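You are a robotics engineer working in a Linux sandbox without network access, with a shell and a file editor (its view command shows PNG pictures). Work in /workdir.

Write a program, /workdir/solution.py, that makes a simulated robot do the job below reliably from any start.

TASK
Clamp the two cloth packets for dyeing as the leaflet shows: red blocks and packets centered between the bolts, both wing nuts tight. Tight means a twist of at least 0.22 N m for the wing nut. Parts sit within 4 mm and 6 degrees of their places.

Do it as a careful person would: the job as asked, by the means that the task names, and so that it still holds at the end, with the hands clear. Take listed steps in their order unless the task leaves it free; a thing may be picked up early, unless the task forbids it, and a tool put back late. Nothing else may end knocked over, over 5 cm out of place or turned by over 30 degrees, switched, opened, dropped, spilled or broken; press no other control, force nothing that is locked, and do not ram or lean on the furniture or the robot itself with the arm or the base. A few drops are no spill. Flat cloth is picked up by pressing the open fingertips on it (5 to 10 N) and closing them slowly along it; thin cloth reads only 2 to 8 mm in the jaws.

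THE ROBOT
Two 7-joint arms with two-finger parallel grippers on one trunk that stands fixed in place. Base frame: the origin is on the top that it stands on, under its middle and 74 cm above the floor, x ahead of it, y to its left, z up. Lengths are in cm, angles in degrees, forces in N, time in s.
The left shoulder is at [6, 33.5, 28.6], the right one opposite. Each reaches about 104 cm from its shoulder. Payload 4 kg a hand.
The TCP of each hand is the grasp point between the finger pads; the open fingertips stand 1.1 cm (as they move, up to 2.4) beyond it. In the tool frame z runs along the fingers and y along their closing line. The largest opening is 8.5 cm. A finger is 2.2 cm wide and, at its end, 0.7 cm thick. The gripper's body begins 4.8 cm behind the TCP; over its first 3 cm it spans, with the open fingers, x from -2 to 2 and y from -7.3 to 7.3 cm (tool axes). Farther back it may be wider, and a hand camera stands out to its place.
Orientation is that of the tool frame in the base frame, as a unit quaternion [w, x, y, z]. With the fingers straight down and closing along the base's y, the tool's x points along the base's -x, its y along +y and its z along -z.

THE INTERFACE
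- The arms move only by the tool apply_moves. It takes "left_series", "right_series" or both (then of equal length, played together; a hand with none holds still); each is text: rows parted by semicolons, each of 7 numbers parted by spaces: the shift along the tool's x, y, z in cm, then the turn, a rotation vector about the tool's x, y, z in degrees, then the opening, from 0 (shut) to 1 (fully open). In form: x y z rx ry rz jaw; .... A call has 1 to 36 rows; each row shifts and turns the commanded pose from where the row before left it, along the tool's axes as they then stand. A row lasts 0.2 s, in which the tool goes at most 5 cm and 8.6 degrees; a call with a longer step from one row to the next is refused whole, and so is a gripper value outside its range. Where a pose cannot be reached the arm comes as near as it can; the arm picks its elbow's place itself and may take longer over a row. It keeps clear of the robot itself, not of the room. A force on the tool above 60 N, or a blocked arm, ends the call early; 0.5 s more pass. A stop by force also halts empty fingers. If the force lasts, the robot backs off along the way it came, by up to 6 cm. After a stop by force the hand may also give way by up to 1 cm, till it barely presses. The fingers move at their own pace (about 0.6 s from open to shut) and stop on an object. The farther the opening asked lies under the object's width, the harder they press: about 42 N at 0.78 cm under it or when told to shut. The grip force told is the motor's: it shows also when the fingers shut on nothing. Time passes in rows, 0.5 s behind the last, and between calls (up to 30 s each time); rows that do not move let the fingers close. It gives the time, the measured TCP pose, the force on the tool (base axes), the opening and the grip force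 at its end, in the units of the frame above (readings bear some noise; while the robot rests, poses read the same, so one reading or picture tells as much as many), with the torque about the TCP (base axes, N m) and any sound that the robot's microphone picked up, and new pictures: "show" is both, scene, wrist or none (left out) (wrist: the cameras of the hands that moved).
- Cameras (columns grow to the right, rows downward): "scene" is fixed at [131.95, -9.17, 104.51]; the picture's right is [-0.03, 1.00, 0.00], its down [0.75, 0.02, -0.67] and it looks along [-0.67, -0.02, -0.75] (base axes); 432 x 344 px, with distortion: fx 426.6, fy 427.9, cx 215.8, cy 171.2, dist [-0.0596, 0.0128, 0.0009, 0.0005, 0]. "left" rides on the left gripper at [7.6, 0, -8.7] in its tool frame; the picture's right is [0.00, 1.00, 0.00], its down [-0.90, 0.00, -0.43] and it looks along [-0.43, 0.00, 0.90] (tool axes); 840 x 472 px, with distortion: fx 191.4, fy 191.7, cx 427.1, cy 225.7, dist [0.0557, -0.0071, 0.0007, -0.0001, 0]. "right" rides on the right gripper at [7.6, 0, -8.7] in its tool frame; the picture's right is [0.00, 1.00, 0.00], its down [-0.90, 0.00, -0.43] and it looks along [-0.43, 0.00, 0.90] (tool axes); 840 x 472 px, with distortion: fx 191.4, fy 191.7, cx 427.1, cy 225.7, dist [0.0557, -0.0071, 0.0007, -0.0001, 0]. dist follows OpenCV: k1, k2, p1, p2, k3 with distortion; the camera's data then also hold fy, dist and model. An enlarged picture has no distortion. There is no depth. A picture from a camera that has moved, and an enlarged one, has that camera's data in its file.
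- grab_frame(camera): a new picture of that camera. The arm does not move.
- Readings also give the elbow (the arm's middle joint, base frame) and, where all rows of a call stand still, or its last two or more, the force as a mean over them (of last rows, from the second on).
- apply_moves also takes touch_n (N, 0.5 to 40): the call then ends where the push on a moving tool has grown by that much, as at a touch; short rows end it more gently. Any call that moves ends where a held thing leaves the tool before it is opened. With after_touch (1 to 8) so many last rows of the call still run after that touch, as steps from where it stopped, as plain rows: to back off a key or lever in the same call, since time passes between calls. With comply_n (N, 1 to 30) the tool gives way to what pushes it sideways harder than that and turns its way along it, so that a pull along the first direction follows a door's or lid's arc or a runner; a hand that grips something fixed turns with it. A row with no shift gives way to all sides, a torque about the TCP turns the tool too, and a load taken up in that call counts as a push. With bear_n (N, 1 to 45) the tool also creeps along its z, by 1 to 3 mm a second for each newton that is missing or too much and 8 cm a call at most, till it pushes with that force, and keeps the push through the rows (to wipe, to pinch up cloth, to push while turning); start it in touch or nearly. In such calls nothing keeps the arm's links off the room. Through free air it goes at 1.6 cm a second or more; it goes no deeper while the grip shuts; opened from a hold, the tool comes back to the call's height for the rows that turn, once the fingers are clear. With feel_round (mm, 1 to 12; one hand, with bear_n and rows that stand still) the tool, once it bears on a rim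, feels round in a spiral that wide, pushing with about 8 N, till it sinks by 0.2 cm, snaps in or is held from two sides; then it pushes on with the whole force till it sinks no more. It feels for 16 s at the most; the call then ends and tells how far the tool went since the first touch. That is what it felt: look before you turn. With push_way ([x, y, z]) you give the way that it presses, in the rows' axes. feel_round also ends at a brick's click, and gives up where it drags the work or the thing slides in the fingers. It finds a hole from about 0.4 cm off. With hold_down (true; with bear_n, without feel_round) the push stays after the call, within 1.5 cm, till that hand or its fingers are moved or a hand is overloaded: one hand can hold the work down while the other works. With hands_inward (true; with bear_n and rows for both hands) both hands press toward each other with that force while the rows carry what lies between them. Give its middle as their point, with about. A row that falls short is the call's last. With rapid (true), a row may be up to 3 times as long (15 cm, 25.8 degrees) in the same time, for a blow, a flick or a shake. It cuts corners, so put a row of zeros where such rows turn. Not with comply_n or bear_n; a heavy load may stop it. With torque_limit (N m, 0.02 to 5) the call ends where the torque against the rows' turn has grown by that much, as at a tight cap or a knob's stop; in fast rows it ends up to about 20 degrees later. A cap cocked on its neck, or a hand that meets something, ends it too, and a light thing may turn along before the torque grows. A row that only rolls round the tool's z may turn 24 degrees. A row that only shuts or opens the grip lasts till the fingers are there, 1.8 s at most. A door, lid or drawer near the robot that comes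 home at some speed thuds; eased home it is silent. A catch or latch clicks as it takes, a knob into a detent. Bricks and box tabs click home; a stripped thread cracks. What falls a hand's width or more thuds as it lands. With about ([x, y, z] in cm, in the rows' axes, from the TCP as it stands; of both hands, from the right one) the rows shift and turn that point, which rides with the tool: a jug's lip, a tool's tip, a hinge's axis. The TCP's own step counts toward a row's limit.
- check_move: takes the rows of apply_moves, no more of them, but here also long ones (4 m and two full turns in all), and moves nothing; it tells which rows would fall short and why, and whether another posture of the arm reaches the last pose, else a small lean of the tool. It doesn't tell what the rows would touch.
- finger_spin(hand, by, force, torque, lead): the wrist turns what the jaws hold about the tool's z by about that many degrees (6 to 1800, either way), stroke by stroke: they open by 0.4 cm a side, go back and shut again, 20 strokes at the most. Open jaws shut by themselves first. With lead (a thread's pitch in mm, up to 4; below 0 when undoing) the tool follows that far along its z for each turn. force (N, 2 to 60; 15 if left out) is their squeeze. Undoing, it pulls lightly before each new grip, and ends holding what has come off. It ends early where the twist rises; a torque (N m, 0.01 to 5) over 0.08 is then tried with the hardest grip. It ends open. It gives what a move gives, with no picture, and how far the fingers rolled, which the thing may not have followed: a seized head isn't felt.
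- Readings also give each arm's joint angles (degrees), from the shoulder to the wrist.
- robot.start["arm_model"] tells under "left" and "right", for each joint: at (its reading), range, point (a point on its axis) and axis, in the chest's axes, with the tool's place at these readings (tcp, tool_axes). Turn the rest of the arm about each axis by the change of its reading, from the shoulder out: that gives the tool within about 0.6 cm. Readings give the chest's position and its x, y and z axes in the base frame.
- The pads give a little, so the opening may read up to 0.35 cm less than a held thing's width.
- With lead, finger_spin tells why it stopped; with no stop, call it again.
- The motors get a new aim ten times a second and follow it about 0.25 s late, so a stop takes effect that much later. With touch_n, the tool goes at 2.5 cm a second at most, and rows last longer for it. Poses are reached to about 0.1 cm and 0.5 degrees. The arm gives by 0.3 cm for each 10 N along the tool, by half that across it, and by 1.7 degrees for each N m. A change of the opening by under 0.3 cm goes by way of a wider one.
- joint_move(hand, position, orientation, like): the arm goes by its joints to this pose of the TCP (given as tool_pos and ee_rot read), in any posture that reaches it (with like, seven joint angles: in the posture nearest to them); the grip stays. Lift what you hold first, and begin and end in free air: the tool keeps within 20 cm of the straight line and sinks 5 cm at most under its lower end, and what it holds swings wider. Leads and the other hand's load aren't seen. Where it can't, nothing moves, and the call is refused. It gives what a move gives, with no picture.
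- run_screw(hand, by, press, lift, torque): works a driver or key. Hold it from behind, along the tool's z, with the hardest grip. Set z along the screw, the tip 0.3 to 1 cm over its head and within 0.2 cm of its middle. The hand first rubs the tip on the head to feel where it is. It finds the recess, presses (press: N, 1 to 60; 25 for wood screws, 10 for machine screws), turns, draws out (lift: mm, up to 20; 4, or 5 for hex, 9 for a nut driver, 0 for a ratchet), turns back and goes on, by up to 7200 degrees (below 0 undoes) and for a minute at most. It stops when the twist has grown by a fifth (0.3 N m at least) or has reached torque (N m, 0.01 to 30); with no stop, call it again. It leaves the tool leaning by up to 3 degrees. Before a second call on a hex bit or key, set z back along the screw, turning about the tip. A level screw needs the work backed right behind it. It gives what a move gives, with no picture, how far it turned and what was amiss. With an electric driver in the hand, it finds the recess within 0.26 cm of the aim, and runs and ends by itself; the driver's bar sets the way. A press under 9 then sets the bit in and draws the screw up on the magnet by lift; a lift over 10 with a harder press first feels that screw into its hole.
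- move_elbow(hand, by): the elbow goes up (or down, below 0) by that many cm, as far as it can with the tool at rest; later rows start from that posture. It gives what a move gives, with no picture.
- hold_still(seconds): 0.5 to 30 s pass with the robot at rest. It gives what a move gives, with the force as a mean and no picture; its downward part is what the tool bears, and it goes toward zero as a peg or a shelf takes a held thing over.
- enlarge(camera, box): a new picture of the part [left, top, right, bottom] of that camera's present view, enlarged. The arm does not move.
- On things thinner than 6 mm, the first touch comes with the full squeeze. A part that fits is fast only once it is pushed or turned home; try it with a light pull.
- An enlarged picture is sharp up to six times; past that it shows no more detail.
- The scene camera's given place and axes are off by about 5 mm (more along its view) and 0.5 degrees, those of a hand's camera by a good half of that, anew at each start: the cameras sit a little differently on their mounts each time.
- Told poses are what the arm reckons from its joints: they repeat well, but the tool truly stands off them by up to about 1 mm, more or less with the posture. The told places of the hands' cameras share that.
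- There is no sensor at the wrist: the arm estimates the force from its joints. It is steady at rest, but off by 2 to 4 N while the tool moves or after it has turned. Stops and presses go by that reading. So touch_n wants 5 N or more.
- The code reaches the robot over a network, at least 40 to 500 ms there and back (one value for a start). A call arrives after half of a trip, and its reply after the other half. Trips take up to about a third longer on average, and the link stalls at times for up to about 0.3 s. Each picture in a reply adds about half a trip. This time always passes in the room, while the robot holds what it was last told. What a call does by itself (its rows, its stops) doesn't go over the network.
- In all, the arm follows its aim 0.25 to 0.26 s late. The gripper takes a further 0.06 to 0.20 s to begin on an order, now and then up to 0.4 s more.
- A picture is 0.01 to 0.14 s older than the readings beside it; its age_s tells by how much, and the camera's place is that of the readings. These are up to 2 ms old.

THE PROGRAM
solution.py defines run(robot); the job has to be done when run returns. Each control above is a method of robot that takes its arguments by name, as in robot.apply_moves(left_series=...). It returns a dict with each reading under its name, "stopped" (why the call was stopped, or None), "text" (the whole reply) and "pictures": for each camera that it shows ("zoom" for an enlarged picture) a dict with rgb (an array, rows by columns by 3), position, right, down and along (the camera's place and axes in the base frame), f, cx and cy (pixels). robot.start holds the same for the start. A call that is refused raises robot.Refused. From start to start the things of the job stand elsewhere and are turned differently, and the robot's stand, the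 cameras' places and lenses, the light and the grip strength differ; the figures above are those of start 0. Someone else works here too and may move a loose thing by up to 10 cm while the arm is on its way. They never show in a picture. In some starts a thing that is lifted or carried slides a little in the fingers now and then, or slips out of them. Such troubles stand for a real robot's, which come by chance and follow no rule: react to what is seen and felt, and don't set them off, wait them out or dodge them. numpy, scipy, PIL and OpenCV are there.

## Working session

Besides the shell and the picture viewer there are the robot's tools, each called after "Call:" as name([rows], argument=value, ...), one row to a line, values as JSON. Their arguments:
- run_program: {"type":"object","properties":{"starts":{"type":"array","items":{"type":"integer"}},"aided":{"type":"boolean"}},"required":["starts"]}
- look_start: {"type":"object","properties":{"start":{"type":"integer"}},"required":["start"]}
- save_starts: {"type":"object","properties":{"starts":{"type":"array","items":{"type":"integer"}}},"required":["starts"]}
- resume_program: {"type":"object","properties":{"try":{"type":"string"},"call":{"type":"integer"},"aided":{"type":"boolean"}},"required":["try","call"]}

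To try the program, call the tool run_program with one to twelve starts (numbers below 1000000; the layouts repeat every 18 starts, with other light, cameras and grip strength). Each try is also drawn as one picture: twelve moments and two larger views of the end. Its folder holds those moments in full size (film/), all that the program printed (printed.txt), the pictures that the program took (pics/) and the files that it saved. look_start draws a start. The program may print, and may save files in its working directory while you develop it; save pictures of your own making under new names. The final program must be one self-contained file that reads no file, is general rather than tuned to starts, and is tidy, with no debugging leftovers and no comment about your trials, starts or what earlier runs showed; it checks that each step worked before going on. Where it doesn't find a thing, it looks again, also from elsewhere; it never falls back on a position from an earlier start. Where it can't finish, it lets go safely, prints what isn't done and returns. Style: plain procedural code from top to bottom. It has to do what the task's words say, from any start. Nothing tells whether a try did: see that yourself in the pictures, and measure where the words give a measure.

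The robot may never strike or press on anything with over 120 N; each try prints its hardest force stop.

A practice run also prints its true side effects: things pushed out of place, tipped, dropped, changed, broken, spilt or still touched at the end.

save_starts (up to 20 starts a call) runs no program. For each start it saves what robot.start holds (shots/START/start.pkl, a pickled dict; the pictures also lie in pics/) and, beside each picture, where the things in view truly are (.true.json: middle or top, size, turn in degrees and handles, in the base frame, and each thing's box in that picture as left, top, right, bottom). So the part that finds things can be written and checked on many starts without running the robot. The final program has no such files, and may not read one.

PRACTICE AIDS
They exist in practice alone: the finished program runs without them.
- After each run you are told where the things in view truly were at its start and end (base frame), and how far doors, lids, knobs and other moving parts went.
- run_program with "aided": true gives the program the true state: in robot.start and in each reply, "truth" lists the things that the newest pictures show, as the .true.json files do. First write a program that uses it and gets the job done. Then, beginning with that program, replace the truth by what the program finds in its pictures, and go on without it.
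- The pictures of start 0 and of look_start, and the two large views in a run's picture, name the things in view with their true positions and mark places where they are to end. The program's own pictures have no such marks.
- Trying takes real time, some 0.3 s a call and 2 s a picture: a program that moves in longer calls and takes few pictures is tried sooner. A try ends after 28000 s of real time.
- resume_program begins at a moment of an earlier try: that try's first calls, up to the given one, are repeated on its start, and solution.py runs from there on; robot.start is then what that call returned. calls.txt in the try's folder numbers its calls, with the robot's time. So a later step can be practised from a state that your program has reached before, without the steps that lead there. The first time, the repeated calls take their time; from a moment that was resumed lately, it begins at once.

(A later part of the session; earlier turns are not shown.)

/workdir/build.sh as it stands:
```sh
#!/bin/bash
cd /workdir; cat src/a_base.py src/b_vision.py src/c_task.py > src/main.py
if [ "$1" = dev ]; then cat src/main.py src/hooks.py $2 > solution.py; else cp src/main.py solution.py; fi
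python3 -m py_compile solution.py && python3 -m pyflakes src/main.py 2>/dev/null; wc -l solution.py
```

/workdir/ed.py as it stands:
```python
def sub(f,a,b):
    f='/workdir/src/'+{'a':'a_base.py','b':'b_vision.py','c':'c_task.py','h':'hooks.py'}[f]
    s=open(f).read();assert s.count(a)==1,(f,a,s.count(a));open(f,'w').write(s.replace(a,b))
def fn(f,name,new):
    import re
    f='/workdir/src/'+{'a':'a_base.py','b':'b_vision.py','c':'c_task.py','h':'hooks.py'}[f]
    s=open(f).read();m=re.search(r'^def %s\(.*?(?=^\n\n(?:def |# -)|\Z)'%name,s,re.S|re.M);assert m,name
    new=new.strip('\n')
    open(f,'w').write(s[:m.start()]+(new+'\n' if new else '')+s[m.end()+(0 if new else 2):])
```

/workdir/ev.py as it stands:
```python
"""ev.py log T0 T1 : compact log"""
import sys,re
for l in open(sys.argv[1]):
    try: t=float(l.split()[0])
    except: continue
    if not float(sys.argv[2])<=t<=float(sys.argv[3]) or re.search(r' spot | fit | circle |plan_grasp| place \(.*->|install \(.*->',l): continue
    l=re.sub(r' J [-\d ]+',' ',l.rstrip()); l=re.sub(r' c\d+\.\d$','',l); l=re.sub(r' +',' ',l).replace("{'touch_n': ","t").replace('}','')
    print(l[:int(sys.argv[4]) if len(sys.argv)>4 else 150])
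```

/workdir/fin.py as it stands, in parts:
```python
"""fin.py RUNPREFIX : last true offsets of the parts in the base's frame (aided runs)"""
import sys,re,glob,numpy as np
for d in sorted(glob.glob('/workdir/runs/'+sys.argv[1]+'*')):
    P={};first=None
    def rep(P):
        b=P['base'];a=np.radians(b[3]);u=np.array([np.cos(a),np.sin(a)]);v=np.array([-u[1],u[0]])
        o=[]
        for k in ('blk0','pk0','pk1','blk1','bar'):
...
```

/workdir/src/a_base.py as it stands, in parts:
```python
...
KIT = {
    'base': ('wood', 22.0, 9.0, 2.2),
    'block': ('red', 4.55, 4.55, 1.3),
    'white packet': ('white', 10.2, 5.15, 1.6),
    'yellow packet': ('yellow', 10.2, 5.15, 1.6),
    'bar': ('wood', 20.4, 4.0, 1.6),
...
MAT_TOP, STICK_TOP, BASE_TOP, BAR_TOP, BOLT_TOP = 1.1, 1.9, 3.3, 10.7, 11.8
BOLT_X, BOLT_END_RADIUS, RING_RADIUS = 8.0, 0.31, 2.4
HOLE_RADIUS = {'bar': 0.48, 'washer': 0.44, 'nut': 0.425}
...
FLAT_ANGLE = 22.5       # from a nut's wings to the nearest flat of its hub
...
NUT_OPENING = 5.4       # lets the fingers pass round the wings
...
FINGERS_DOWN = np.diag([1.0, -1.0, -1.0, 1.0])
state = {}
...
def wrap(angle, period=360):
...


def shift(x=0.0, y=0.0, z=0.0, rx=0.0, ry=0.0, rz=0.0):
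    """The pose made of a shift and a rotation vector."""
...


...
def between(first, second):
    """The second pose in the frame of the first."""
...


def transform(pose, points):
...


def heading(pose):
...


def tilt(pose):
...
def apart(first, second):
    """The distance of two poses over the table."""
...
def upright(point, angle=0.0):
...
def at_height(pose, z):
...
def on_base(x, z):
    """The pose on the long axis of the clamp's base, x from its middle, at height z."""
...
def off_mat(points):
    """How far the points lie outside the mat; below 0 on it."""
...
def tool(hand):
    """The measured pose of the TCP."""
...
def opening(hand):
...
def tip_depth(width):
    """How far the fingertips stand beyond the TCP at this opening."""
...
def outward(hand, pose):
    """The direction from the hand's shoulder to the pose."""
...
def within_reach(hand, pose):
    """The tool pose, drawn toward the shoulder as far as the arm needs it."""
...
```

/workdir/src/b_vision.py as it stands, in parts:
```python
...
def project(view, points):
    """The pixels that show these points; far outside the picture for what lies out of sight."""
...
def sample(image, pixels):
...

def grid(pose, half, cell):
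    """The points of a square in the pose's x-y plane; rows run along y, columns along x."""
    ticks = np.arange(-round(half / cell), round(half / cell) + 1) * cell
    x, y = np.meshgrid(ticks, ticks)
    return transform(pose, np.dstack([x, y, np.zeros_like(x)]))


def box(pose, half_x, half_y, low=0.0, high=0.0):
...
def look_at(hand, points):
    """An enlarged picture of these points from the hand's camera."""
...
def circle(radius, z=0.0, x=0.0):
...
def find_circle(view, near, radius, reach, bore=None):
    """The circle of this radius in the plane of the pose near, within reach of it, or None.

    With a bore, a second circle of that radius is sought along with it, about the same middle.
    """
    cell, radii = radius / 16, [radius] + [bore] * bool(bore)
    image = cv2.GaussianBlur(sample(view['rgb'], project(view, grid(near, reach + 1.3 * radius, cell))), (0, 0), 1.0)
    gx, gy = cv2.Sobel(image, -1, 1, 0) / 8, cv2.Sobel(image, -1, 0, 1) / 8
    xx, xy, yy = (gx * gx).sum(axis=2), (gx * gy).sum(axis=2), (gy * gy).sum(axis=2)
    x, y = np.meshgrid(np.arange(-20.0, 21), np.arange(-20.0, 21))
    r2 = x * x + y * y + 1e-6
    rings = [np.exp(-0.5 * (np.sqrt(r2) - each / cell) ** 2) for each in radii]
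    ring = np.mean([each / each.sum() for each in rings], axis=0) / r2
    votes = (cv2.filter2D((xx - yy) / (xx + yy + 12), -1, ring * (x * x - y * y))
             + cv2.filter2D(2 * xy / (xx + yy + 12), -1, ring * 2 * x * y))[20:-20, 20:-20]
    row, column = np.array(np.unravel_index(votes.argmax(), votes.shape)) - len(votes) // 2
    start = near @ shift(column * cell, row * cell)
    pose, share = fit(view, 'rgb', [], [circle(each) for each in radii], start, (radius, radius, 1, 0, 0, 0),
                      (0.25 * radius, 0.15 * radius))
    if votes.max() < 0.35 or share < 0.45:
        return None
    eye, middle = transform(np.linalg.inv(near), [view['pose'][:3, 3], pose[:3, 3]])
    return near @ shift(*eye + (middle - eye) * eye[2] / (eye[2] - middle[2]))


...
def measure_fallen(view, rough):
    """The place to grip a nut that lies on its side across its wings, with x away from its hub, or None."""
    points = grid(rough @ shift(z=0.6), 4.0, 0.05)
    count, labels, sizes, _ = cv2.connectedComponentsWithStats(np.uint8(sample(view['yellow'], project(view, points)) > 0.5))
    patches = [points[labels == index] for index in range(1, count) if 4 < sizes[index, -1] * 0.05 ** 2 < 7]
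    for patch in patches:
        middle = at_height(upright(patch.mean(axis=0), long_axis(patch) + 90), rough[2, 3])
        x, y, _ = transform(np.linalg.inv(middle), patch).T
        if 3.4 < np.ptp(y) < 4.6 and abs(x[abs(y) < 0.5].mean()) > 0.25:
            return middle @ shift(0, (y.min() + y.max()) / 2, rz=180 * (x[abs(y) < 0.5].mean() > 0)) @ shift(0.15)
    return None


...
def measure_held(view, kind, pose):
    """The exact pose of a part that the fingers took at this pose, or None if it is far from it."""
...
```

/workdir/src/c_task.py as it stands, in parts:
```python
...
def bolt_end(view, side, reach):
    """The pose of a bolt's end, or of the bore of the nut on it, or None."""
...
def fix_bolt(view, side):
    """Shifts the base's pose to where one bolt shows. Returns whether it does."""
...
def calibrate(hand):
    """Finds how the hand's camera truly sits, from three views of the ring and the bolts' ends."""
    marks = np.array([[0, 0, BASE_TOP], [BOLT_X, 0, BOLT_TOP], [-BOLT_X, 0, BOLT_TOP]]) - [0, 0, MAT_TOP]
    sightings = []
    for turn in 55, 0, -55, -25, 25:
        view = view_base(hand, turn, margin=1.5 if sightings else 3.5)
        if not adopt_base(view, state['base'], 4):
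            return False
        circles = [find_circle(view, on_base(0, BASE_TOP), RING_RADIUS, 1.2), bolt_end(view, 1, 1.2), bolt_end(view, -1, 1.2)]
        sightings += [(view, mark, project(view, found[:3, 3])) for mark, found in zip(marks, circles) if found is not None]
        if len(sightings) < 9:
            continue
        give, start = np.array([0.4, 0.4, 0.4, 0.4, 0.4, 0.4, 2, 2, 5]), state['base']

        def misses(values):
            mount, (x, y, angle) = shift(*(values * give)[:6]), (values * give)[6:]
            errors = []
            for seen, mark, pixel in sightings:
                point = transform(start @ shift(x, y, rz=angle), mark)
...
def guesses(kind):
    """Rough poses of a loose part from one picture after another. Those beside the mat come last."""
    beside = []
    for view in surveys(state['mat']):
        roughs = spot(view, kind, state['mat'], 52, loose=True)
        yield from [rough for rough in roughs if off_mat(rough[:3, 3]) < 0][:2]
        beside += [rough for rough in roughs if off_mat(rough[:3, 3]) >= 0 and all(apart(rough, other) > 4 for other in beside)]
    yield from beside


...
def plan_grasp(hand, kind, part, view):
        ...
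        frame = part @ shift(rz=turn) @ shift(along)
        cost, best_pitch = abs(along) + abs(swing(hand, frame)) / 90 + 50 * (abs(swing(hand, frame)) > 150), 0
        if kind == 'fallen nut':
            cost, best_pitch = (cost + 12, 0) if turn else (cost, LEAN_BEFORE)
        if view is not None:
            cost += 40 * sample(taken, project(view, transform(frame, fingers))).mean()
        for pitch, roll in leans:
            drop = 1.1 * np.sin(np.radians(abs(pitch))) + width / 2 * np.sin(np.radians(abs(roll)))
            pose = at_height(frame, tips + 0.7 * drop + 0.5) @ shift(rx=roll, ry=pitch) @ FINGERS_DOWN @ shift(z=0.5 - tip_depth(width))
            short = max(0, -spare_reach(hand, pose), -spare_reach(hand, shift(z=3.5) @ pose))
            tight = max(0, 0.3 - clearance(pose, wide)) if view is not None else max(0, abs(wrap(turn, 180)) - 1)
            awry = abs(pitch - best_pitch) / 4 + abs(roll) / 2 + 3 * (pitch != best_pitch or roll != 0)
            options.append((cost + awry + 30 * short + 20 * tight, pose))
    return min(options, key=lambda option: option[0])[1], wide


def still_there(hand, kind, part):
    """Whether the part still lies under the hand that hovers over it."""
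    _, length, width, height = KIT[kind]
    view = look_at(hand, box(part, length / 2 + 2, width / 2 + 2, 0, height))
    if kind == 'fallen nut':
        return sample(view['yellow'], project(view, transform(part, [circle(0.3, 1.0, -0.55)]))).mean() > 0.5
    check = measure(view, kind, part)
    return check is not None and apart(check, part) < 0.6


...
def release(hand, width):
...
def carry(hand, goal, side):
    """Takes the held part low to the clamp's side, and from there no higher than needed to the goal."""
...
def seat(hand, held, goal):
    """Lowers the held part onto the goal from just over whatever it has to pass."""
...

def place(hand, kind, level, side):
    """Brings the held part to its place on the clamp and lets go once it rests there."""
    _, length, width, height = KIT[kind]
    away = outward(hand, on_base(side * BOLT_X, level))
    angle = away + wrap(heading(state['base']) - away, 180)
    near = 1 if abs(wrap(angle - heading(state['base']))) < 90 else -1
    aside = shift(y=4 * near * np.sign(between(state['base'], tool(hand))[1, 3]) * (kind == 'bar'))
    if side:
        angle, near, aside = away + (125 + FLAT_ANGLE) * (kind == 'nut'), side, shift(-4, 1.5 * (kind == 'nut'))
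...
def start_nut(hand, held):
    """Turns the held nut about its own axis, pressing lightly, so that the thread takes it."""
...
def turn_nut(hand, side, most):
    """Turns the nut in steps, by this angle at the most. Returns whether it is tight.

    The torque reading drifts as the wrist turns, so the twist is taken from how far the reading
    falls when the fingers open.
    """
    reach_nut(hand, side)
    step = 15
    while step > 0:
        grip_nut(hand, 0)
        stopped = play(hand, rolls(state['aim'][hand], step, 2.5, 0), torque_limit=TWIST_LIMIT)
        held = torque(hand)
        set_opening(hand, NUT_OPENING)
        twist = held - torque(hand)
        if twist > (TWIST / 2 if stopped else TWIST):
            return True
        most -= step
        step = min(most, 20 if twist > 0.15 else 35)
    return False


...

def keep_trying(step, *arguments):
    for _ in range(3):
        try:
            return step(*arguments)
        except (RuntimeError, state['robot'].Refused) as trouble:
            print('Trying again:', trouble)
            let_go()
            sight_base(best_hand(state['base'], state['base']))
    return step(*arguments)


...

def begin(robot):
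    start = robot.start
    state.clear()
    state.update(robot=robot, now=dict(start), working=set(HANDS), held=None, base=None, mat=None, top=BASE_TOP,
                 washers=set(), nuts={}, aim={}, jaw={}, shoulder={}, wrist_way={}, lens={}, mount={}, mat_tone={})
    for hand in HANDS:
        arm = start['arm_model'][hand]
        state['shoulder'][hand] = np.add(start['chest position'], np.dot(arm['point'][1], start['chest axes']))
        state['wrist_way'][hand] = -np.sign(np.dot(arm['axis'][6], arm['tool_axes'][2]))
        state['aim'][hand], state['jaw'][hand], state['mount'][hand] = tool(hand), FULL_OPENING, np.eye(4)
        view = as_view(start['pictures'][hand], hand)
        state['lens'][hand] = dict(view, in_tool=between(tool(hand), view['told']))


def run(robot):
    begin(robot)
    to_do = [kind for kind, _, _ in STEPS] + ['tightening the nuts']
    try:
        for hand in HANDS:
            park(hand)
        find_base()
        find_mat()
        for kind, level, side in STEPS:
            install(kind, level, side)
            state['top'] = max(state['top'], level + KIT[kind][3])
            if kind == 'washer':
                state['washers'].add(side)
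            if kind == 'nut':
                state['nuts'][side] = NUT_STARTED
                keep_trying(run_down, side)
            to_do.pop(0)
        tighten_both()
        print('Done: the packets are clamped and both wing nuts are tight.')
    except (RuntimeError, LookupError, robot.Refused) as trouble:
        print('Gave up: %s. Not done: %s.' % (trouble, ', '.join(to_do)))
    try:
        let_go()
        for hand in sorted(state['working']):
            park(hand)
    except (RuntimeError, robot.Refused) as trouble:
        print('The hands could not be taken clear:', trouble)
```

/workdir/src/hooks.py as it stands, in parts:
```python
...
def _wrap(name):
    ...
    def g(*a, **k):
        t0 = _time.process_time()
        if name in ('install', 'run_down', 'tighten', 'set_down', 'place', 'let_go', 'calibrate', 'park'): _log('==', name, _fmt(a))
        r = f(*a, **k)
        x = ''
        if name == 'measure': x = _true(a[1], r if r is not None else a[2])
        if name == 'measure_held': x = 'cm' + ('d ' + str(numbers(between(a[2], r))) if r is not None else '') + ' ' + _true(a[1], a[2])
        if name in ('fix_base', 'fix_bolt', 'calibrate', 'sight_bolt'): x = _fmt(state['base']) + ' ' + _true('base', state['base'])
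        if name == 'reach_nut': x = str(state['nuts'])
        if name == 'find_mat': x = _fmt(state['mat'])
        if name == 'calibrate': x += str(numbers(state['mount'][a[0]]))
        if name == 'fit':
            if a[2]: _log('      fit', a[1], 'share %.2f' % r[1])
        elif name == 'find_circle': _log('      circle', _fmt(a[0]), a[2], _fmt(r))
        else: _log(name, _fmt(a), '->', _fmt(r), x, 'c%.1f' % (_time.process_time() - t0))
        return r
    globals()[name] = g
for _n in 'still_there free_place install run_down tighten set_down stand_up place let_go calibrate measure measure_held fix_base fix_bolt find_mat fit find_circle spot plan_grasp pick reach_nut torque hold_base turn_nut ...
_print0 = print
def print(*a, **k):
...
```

```bash
cd /workdir; python3 ev.py runs/032_start371/log.txt 494 625 150 | grep -v 'base \|fix_base\|let_go\|still_there' | head -110
```

```text
 496.8 #249 l 6 D[55.27 28.56 7.06|h-14.0 t0.0] w 5.48 F [-0.1, -0.3, 1.2] Tz -0.12 
 499.9 #251 l 10 t8 D[55.21 28.59 3.47|h-14.0 t0.2] w 5.48 F [0.2, -0.4, 1.1] Tz 0.07 
 501.9 #252 l 2 D[55.22 28.58 3.49|h-14.0 t0.1] w 3.96 F [-0.5, 0.0, 0.2] Tz 0.04 
 501.9 truth ng nut(55.4 28.6 1.8 y76.0 t119)
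 503.2 #253 l 3 t10 D[55.27 28.49 4.32|h-14.0 t0.0] w 3.96 F [-0.9, 1.4, -0.1] Tz -0.15 
 503.2 truth ng nut(55.4 28.5 2.7 y76.0 t119)
 504.4 #254 l 2 D[55.22 28.57 7.28|h-13.9 t0.0] w 3.96 F [-1.3, -0.1, 1.2] Tz -0.06 
 504.4 truth ng nut(55.4 28.6 5.6 y76.0 t119)
 504.4 pick (left fallen nut [55.28 28.57 1.10|h166.3 t0.0] view248) -> D[0.06 0.00 2.39|h-180.0 t0.0] 
 506.5 #255 l 4 D[55.29 28.58 18.17|h-14.0 t0.2] w 0.0 F [-1.7, 0.6, 0.5] Tz 0.12 stopped in row 4 (left hand): the held thing left the tool; the comm
 506.5 truth ng nut(53.6 29.5 1.9 y50.0 t90)
 506.5 !! Trying again: a move was stopped: stopped in row 4 (left hand): the held thing left the tool; the commanded pose is now the measured one
 508.0 #256 l 2 D[55.29 28.58 18.16|h-14.0 t0.2] w 1.48 F [-1.6, 0.2, 0.7] Tz 0.13 
 508.9 #257 l 1 D[55.29 28.58 18.16|h-14.0 t0.2] w 1.48 F [-1.4, 0.2, 0.9] Tz 0.12 
 508.9 truth block(46.5 0.3 4.0 y162.0 t0)
 511.8 #259 l 4 D[46.40 30.24 17.95|h-5.0 t0.3] w 1.48 F [-1.7, -0.3, 0.8] Tz 0.12 
 511.8 measure (view260 fallen nut [54.23 30.34 1.10|h0.0 t0.0]) -> [53.50 29.61 1.10|h140.7 t0.0] TRUE [53.6, 29.5, 1.9] y50.0 t90 z0.5
 518.1 #261 l 26 D[52.88 30.27 7.06|h140.3 t30.1] w 5.48 F [0.3, -1.0, -0.6] Tz 0.27 
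 520.0 #262 ELBOW left D[52.87 30.19 7.10|h140.3 t30.1] [0.6, 35.4, 16.6, 124.1, -89.3, 32.5, -45.8] [30.5, 33.3, 62.81] None
 522.9 #264 l 9 t8 D[52.89 30.14 3.60|h140.3 t30.1] w 5.48 F [-0.7, -0.5, 1.0] Tz -0.03 
 524.4 #265 l 2 D[52.86 30.11 3.60|h140.3 t30.1] w 3.89 F [-0.1, -0.4, 0.6] Tz -0.1 
 524.4 truth ng nut(53.7 29.5 1.9 y49.0 t90)
 525.7 #266 l 3 t10 D[52.87 30.18 4.46|h140.3 t30.1] w 3.89 F [-1.5, 0.1, -1.3] Tz -0.12 
 525.7 truth ng nut(53.7 29.6 2.7 y49.0 t90)
 527.1 #267 l 2 D[52.82 30.20 7.01|h140.3 t30.2] w 0.0 F [1.2, -0.4, -0.4] Tz 0.05 stopped in row 2 (left hand): the held thing left the tool; the com
 527.1 truth ng nut(53.9 28.1 2.2 y-54.0 t0)
 527.1 !! Trying again: a move was stopped: stopped in row 2 (left hand): the held thing left the tool; the commanded pose is now the measured one
 528.4 #268 l 2 D[52.82 30.20 7.01|h140.3 t30.2] w 1.48 F [0.8, -1.0, -0.4] Tz 0.11 
 529.8 #269 l 3 D[52.69 30.17 18.00|h140.3 t30.2] w 1.48 F [-0.7, -1.0, -0.4] Tz 0.02 
 536.6 #271 l 24 D[46.29 28.86 18.01|h-6.9 t0.2] w 1.48 F [-4.0, -1.8, 0.0] Tz 0.09 
 536.6 measure (view272 fallen nut [53.93 28.14 1.10|h0.0 t0.0]) -> None TRUE [53.9, 28.1, 2.2] y-54.0 t0 z1.1
 536.6 measure (view272 nut [53.93 28.14 1.10|h0.0 t0.0]) -> [53.92 28.13 1.10|h-54.0 t0.0] TRUE [53.9, 28.1, 2.2] y-54.0 t0 z1.1
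 540.5 #273 l 13 D[53.94 28.06 7.23|h-76.8 t0.0] w 3.18 F [-1.5, -1.1, -1.0] Tz 0.1 
 540.5 measure (view274 nut [53.92 28.13 1.10|h-54.0 t0.0]) -> [53.91 28.02 1.10|h-58.4 t0.0] TRUE [53.9, 28.1, 2.2] y-54.0 t0 z1.1
 541.9 #275 l 1 D[53.94 28.10 7.27|h-76.7 t0.2] w 3.18 F [-1.0, -1.3, 0.0] Tz 0.07 
 544.5 #276 l 9 t8 D[53.90 28.15 3.65|h-76.8 t0.0] w 3.18 F [-1.2, 0.7, -0.9] Tz 0.07 
 546.0 #277 l 2 D[53.90 28.15 3.67|h-76.8 t0.0] w 1.44 F [-1.9, 1.3, -0.1] Tz 0.0 
 547.3 #278 l 3 t10 D[53.92 28.16 4.57|h-76.7 t0.2] w 1.44 F [2.2, 0.8, 0.2] Tz -0.13 
 547.3 truth ng nut(53.9 28.1 3.1 y-54.0 t0)
 548.4 #279 l 2 D[53.93 28.13 7.45|h-76.7 t0.0] w 1.44 F [1.3, 0.6, -0.4] Tz -0.08 
 548.4 truth ng nut(54.0 28.1 6.0 y-54.0 t0)
 548.4 pick (left nut [53.92 28.13 1.10|h-54.0 t0.0] view272) -> D[0.02 0.00 2.57|h-22.5 t0.0] 
 548.4 == place (left nut 11.70 -1)
 555.5 #280 l 31 D[45.09 -11.84 15.49|h78.9 t0.3] w 1.44 F [1.8, 0.7, 1.1] Tz 0.09 
 555.5 truth ng nut(45.2 -11.7 14.0 y101.0 t0)
 555.5 measure_held (view281 nut [45.10 -11.83 12.92|h101.4 t0.3]) -> [45.07 -11.80 12.84|h101.6 t0.3] cmd [ 0.04 0.02 -0.08 0. -0. 0.26] TRUE [45.2, 
 555.5 fix_bolt (view281 -1) -> True [46.30 0.38 1.10|h87.6 t0.0] TRUE [46.4, 0.4, 6.4] y87.0 t0 z1.1
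 557.8 #282 l 5 D[45.76 -7.66 15.06|h78.9 t0.5] w 1.44 F [0.8, 0.0, -0.4] Tz 0.12 
 557.8 truth ng nut(45.8 -7.5 13.6 y101.0 t0)
 558.7 #283 l 1 D[45.91 -7.63 15.04|h78.9 t0.4] w 1.44 F [0.0, 0.7, -0.5] Tz 0.1 
 558.7 truth ng nut(46.0 -7.5 13.5 y101.0 t0)
 559.7 #284 l 1 D[45.99 -7.67 14.99|h78.9 t0.4] w 1.44 F [0.5, 1.3, 0.8] Tz 0.05 
 559.7 truth ng nut(46.1 -7.5 13.5 y101.0 t0)
 563.2 #285 l 13 t6 D[46.03 -7.73 14.19|h78.8 t0.3] w 1.44 F [0.2, 0.4, -0.1] Tz 0.1 stopped in row 13 (left hand): the force on the tool changed by a
 563.2 truth mp bar(46.6 0.4 9.9 y-92.0 t0) ng nut(46.1 -7.6 12.7 y101.0 t0) p base(46.4 0.4 6.4 y88.0 t0) washer(46.2 -7.6 10.8 y40.0 t0)
 570.4 #286 l 32 {'bear_n': 4 D[46.14 -7.61 14.12|h-171.1 t0.6] w 1.44 F [3.6, -2.5, 3.9] Tz 0.06 
 570.4 truth ng nut(46.1 -7.6 12.6 y-149.0 t0)
 571.9 #287 l 2 D[46.08 -7.58 13.91|h-171.1 t0.1] w 5.37 F [4.1, -1.7, 0.2] Tz -0.12 
 576.6 #288 l 20 D[40.59 -2.07 17.81|h-46.0 t0.3] w 5.37 F [-0.3, 1.4, -2.3] Tz -0.07 
 576.6 measure (view289 nut [45.96 -7.61 11.70|h87.6 t0.0] 0.90) -> [46.08 -7.59 11.70|h31.6 t0.0] TRUE [46.1, -7.6, 12.6] y-149.0 t0 z11.5
 576.6 find_on_clamp (left nut 11.70 -1) -> [46.08 -7.59 11.70|h31.6 t0.0] 
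 576.6 == run_down (-1)
 577.9 #290 l 1 D[40.59 -2.07 17.79|h-46.0 t0.3] w 5.37 F [-0.1, 0.9, -1.9] Tz -0.06 
 577.9 measure (view291 nut [45.96 -7.61 11.56|h87.6 t0.0]) -> [46.08 -7.59 11.56|h31.6 t0.0] TRUE [46.1, -7.6, 12.6] y-149.0 t0 z11.5
 580.9 #292 l 9 D[45.89 -7.55 16.81|h8.9 t0.4] w 5.37 F [0.7, -1.0, -0.9] Tz -0.06 
 582.2 #294 l 1 D[46.08 -7.61 16.93|h8.9 t0.4] w 5.37 F [1.8, -1.6, -0.7] Tz -0.02 
 584.3 #295 l 7 t8 D[46.11 -7.58 14.37|h8.8 t0.4] w 5.37 F [-3.6, 0.3, 2.0] Tz 0.19 
 584.3 reach_nut (left -1) -> None {1: np.float64(10.9), -1: 11.56
 585.6 #296 l 1 D[46.12 -7.58 14.37|h8.8 t0.4] w 2.26 F [-3.5, 0.9, 1.6] Tz 0.17 
 588.6 #297 l 9 D[46.14 -7.57 14.42|h-136.2 t0.3] w 2.29 F [-1.3, 2.4, -0.6] Tz -0.05 
 588.6 truth block(46.6 0.5 8.5 y47.0 t0) ng nut(46.1 -7.6 12.6 y82.0 t0) washer(46.2 -7.6 10.8 y39.0 t0) washer(46.9 8.4 10.8 y131.0 t0)
 593.1 #298 l 11 D[46.11 -7.63 14.37|h44.3 t0.3] w 2.33 F [-0.4, 0.8, 0.1] Tz 0.02 
 593.1 truth ng nut(46.1 -7.6 12.5 y81.0 t0)
 596.2 #299 l 11 D[46.13 -7.55 14.42|h-136.3 t0.4] w 2.33 F [0.3, 0.4, -0.2] Tz -0.08 
 596.2 truth ng nut(46.1 -7.6 12.5 y-99.0 t0)
 600.9 #300 l 11 D[46.10 -7.57 14.33|h44.2 t0.3] w 2.33 F [-2.8, -0.7, 0.5] Tz 0.13 
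 604.1 #301 l 11 D[46.15 -7.53 14.34|h-136.1 t0.2] w 2.33 F [-1.1, -0.3, 1.1] Tz -0.14 
 604.1 truth block(46.6 0.5 8.4 y46.0 t0) ng nut(46.0 -7.6 12.4 y79.0 t0)
 608.8 #302 l 11 D[46.11 -7.61 14.22|h44.0 t0.0] w 2.33 F [-1.4, 0.6, 0.2] Tz -0.05 
 611.9 #303 l 11 D[46.12 -7.54 14.26|h-136.2 t0.6] w 2.33 F [-1.0, 1.4, 1.8] Tz -0.04 
 611.9 truth ng nut(46.0 -7.6 12.4 y-100.0 t0)
 616.6 #304 l 11 D[46.08 -7.59 14.15|h44.2 t0.4] w 2.33 F [-2.8, 0.7, 0.0] Tz 0.0 
 619.8 #305 l 11 D[46.17 -7.51 14.18|h-136.2 t0.4] w 2.37 F [-0.1, 1.0, -0.4] Tz 0.02 
 619.8 truth ng nut(46.0 -7.6 12.3 y78.0 t0)
 624.1 #306 l 11 D[46.11 -7.59 14.11|h43.9 t0.4] w 2.33 F [-1.4, 0.6, 1.1] Tz 0.02 
```

```bash
cd /workdir; grep -h -B1 ELBOW runs/03[23]*/log.txt | grep -v '^--' | sed 's/ w .* J / J /' | cut -c1-170 | head -44; python3 leaf.py '03[23]' 4; python3 tw.py 032; python3 tw.py 033; python3 fin.py 032; python3 fin.py 033; grep -c leant runs/03[23]*/log.txt
```

```text
 518.1    #261 l 26  D[52.88 30.27 7.06|h140.3 t30.1] J 18 41 42 125 -92 48 -46  
 520.0    #262 ELBOW left D[52.87 30.19 7.10|h140.3 t30.1] [0.6, 35.4, 16.6, 124.1, -89.3, 32.5, -45.8] [30.5, 33.3, 62.81] None 
 669.2    #319 l 13  D[40.64 -2.05 17.81|h-45.9 t0.3] J 77 39 54 90 -34 68 30  
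 671.5    #320 ELBOW left D[40.69 -2.07 17.80|h-45.9 t0.3] [55.2, 31.7, 15.6, 89.1, -9.3, 60.2, 8.7] [19.2, 15.11, 64.29] None 
 893.8    #455 r 7  D[41.35 0.61 17.92|h-2.6 t0.0] J 15 40 -49 88 32 66 -73  
 896.0    #456 ELBOW right D[41.33 0.59 17.96|h-2.6 t0.0] [36.0, 31.5, -11.6, 89.0, 6.9, 60.1, -51.9] [23.99, -20.6, 64.49] None 
 527.6         truth ng nut(54.4 -6.0 17.0 y-42.0 t16)
 529.8    #292 ELBOW left D[53.18 -6.88 18.01|h34.0 t62.0] [75.4, 57.5, 19.4, 71.2, 48.2, 71.4, -121.1] [15.51, -1.28, 51.02] None 
 664.7    #341 l 13  D[35.96 2.49 17.85|h-45.7 t0.4] J 85 34 61 103 -33 63 33  
 667.0    #342 ELBOW left D[36.00 2.47 17.83|h-45.7 t0.3] [58.8, 24.3, 18.9, 102.1, -9.6, 54.9, 9.7] [15.6, 18.29, 66.8] None 
 679.3    #349 l 8  D[49.85 13.73 8.91|h-45.9 t35.0] J -22 43 -48 129 -41 -15 80  
 683.9    #350 ELBOW left D[49.79 13.82 8.86|h-45.9 t35.0] [8.5, 32.5, -3.8, 129.7, 56.5, -20.7, -24.5] [28.41, 30.2, 64.1] None 
 747.9         truth washer(52.8 8.3 10.8 y65.0 t0)
 749.3    #393 ELBOW left D[46.01 11.84 18.08|h-28.4 t0.3] [9.0, 29.6, -27.7, 95.8, 15.6, 58.3, -13.5] [26.4, 30.39, 65.32] None 
 962.4    #528 r 14  D[35.46 -7.72 18.01|h41.0 t0.3] J 8 26 -45 107 22 56 -22  
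 964.2    #529 ELBOW right D[35.50 -7.74 18.05|h41.0 t0.3] [26.6, 20.7, -17.9, 107.9, 7.5, 52.5, -7.0] [19.42, -26.9, 68.02] None 
032_start371 11 8.8 at 7 right #368 49.36 -9.62 5.91 19.8 [22.0, 53.0, -1.0, 74.0]
033_start374 14 8.2 at 19 left #294 53.16 -6.89 3.37 62.0 [75.0, 72.0, 19.0, 69.0]
start371 |A 15:-6 35:11 10:-6 |B 15:4 35:3 35:4 35:8 |A 15:-3 35:15 35:-11 35:41 |B 14:40 19:45 |A 9*:14 34:80
start374 |A 15:3 35:4 10:-20 |B 15:-3 35:1 35:-4 35:-1 |A 15:0 35:0 35:0 35:7 |B 15:11 35:-5 35:3 35:10 |A 15:14 34:20 19:31 20:43 |B 14:25 19:34 19:46
032_start371 before y88 blk0(-0.1 -0.1) pk0(0.0 -0.2 -1) pk1(0.0 -0.2 -1) blk1(0.1 -0.2) bar(0.0 -0.2 0) 
             after  y85 blk0(-0.2 -0.1) pk0(0.0 -0.3 0) pk1(0.0 -0.1 0) blk1(0.1 -0.2) bar(0.1 0.0 0)
033_start374 before y44 blk0(0.1 0.1) pk0(-0.1 -0.1 0) pk1(0.0 0.0 0) blk1(-0.1 -0.1) bar(0.0 0.0 0) 
             after  y43 blk0(0.0 0.0) pk0(0.0 -0.1 0) pk1(0.0 0.0 0) blk1(0.0 -0.1) bar(0.0 -0.1 -1)
runs/032_start371/log.txt:0
runs/033_start374/log.txt:0
```

```bash
cd /workdir; cat > e.py <<'EOF'
from ed import *
sub('c',"step = min(most, 20 if twist > 0.15 else 35)","step = min(most, 10 if stopped else 20 if twist > 0.15 else 35)")
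EOF
python3 e.py; ./build.sh; awk 'length>120{print FILENAME": "FNR": "length}' src/a_base.py src/b_vision.py src/c_task.py; python3 - <<'EOF'
import ast,re
src=open('/workdir/src/main.py').read(); t=ast.parse(src)
tops=[n.name for n in t.body if isinstance(n,ast.FunctionDef)]+[x.id for n in t.body if isinstance(n,ast.Assign) for tt in n.targets for x in ast.walk(tt) if isinstance(x,ast.Name)]
for n in tops:
    if len(re.findall(r'\b%s\b'%n,src))<2: print('unused',n)
for f in t.body:
    if isinstance(f,ast.FunctionDef):
        st={x.id for x in ast.walk(f) if isinstance(x,ast.Name) and isinstance(x.ctx,ast.Store)}|{a.arg for a in f.args.args}
        ld={x.id for x in ast.walk(f) if isinstance(x,ast.Name) and isinstance(x.ctx,ast.Load)}
        if st-ld-{'_'}: print(f.name,'unused',st-ld-{'_'})
        sh=st&set(tops)
        if sh: print(f.name,'shadows',sh)
        if not ast.get_docstring(f) and f.end_lineno-f.lineno>3: print(f.name,'no doc',f.end_lineno-f.lineno)
EOF
```

```text
1350 solution.py
src/b_vision.py: 244: 125
src/c_task.py: 118: 126
src/c_task.py: 119: 124
src/c_task.py: 160: 124
src/c_task.py: 208: 128
src/c_task.py: 302: 136
src/c_task.py: 476: 125
line shadows {'begin'}
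overviews shadows {'place'}
set_down shadows {'place'}
stand_up shadows {'place'}
keep_trying no doc 8
begin no doc 11
run no doc 26
```

```bash
cd /workdir; cat > e.py <<'EOF'
from ed import *
sub('b',"""    count, labels, sizes, _ = cv2.connectedComponentsWithStats(np.uint8(sample(view['yellow'], project(view, points)) > 0.5))
""","""    count, labels, sizes, _ = cv2.connectedComponentsWithStats(np.uint8(shows(view, 'yellow', points) > 0.5))
""")
sub('b','''def grid(pose, half, cell):''','''def shows(view, layer, points):
    """What a layer of the view (a tone's mask, or 'rgb') holds at this grid of points."""
    return sample(view[layer], project(view, points))


def grid(pose, half, cell):''')
import re
for f in 'b_vision','c_task':
    p=f'/workdir/src/{f}.py'; s=open(p).read()
    s=s.replace("sample(view['rgb'], project(view, grid(near, reach + 1.3 * radius, cell)))","shows(view, 'rgb', grid(near, reach + 1.3 * radius, cell))")
    s=s.replace("sample(view['yellow'], project(view, transform(part, [circle(0.3, 1.0, -0.55)])))","shows(view, 'yellow', transform(part, [circle(0.3, 1.0, -0.55)]))")
    s=re.sub(r"sample\(view\[('\w+')\], project\(view, (\w+)\)\)",r"shows(view, \1, \2)",s)
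    open(p,'w').write(s)
sub('c',"""        circles = [find_circle(view, on_base(0, BASE_TOP), RING_RADIUS, 1.2), bolt_end(view, 1, 1.2), bolt_end(view, -1, 1.2)]
        sightings += [(view, mark, project(view, found[:3, 3])) for mark, found in zip(marks, circles) if found is not None]
""","""        ring = find_circle(view, on_base(0, BASE_TOP), RING_RADIUS, 1.2)
        for mark, found in zip(marks, (ring, bolt_end(view, 1, 1.2), bolt_end(view, -1, 1.2))):
            if found is not None:
                sightings.append((view, mark, project(view, found[:3, 3])))
""")
sub('c',"""        beside += [rough for rough in roughs if off_mat(rough[:3, 3]) >= 0 and all(apart(rough, other) > 4 for other in beside)]
""","""        fresh = [rough for rough in roughs if all(apart(rough, other) > 4 for other in beside)]
        beside += [rough for rough in fresh if off_mat(rough[:3, 3]) >= 0]
""")
sub('c',"""            pose = at_height(frame, tips + 0.7 * drop + 0.5) @ shift(rx=roll, ry=pitch) @ FINGERS_DOWN @ shift(z=0.5 - tip_depth(width))
""","""            pivot = at_height(frame, tips + 0.7 * drop + 0.5) @ shift(rx=roll, ry=pitch)
            pose = pivot @ FINGERS_DOWN @ shift(z=0.5 - tip_depth(width))
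""")
fn('c','place','''
def offer(hand, kind, level, side):
    """Carries the held part to where the camera sees both it and a bolt.

    Returns the heading that the part is to have on the clamp, and the side of that bolt.
    """
    away = outward(hand, on_base(side * BOLT_X, level))
    if side:
        angle, near, aside = away + (125 + FLAT_ANGLE) * (kind == 'nut'), side, shift(-4, 1.5 * (kind == 'nut'))
    else:
        angle = away + wrap(heading(state['base']) - away, 180)
        near = 1 if abs(wrap(angle - heading(state['base']))) < 90 else -1
        aside = shift(y=4 * near * np.sign(between(state['base'], tool(hand))[1, 3]) * (kind == 'bar'))
    waiting = upright(on_base(side * BOLT_X, BOLT_TOP + 1.2 if kind in HOLE_RADIUS else level + 2)[:3, 3], angle)
    carry(hand, within_reach(hand, waiting @ aside @ np.linalg.inv(state['held'][1])), side)
    return angle, near


def put_on(hand, kind, level, side):
    """Brings the held part to its place on the clamp and lets go once it rests there."""
    _, length, width, height = KIT[kind]
    angle, near = offer(hand, kind, level, side)
    pose = tool(hand) @ state['held'][1]
    view = look_at(hand, np.vstack([box(pose, max(length / 2, 2) + 0.8, width / 2 + 0.6, -0.5, height + 1),
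                                    box(on_base(near * BOLT_X, BOLT_TOP), 1.3, 1.3)]))
    pose = measure_held(view, kind, pose) if abs(opening(hand) - width) < 0.3 else None
    if pose is None:
        raise RuntimeError('the %s has shifted in the fingers' % kind)
    held = between(tool(hand), pose)
    state['held'] = (kind, held)
    if tilt(held) > {'nut': 6, 'washer': 40}.get(kind, 15):
        raise RuntimeError('the %s sits askew in the fingers' % kind)
    if not fix_bolt(view, near):
        raise RuntimeError('the bolt is no longer where it was')
    if tilt(held) < 3 or side:
        held = shift(*held[:3, 3]) @ FINGERS_DOWN @ shift(rz=heading(FINGERS_DOWN @ held))

    seat(hand, held, upright(on_base(side * BOLT_X, level)[:3, 3], angle))
    if kind == 'nut':
        start_nut(hand, held)
    release(hand, NUT_OPENING if kind == 'nut' else width + 1.4)
''')
sub('c',"                place(hand, kind, level, side)","                put_on(hand, kind, level, side)")
sub('c','''def begin(robot):
''','''def set_up(robot):
    """Fills the state from the robot's first readings."""
''')
sub('c','''def run(robot):
    begin(robot)''','''def run(robot):
    """Stacks the parts in the leaflet's order, tightens the nuts and takes the hands clear."""
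    set_up(robot)''')
sub('c','''def keep_trying(step, *arguments):
''','''def keep_trying(step, *arguments):
    """Does a step at the clamp; after a mishap it finds the clamp anew and repeats the step."""
''')
sub('h',"'set_down', 'place', 'let_go'","'set_down', 'put_on', 'let_go'")
sub('h',"stand_up place let_go","stand_up put_on let_go")
EOF
python3 e.py; sed -i 's/| place \\(/| put_on \\(/' ev.py; ./build.sh; awk 'length>120{print FILENAME": "FNR": "$0}' src/a_base.py src/b_vision.py src/c_task.py; grep -n 'sample(' src/b_vision.py src/c_task.py | cut -c1-150; cat fin.py | head -30
```

```text
1370 solution.py
src/b_vision.py:38:def sample(image, pixels):
src/b_vision.py:44:    return sample(view[layer], project(view, points))
src/b_vision.py:134:        slope = gaussian_filter1d(sample(view[tone], lines), 2, axis=1, order=1)
src/b_vision.py:138:        inside = sample(np.ones_like(view['mat']), lines).min(axis=1) > 0.99
src/b_vision.py:205:    own, mat = sample(view[tone] * off_clamp(view) if loose else view[tone], pixels), sample(view['mat'], pixels)
src/c_task.py:302:            cost += 40 * sample(taken, project(view, transform(frame, fingers))).mean()
"""fin.py RUNPREFIX : last true offsets of the parts in the base's frame (aided runs)"""
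import sys,re,glob,numpy as np
for d in sorted(glob.glob('/workdir/runs/'+sys.argv[1]+'*')):
    P={};first=None
    def rep(P):
        b=P['base'];a=np.radians(b[3]);u=np.array([np.cos(a),np.sin(a)]);v=np.array([-u[1],u[0]])
        o=[]
        for k in ('blk0','pk0','pk1','blk1','bar'):
            if k in P:
                e=np.array(P[k][:2])-b[:2];o.append('%s(%.1f %.1f%s)'%(k,e@u,e@v,'' if 'blk' in k else ' %.0f'%((P[k][3]-b[3]+90)%180-90)))
        return 'y%.0f '%b[3]+' '.join(o)
    for l in open(d+'/log.txt'):
        if '== tighten' in l and first is None: first=rep(P)
        if 'truth' in l:
            for m in re.finditer(r'(p base| block|mp bar|packet)\((\S+) (\S+) (\S+) y(\S+) t(\S+)\)',l):
                x=[float(m[i]) for i in (2,3,4,5)];k={'p base':'base','mp bar':'bar'}.get(m[1])
                if m[1]==' block': k='blk0' if 3.7<x[2]<4.2 else 'blk1' if 8.1<x[2]<8.7 else None
                if m[1]=='packet': k='pk0' if 5.2<x[2]<5.6 else 'pk1' if 6.8<x[2]<7.2 else None
                if k:P[k]=x
    print(d[-12:],'before',first,'\n             after ',rep(P))
```

```bash
cd /workdir; ./build.sh dev
```

```text
1447 solution.py
```

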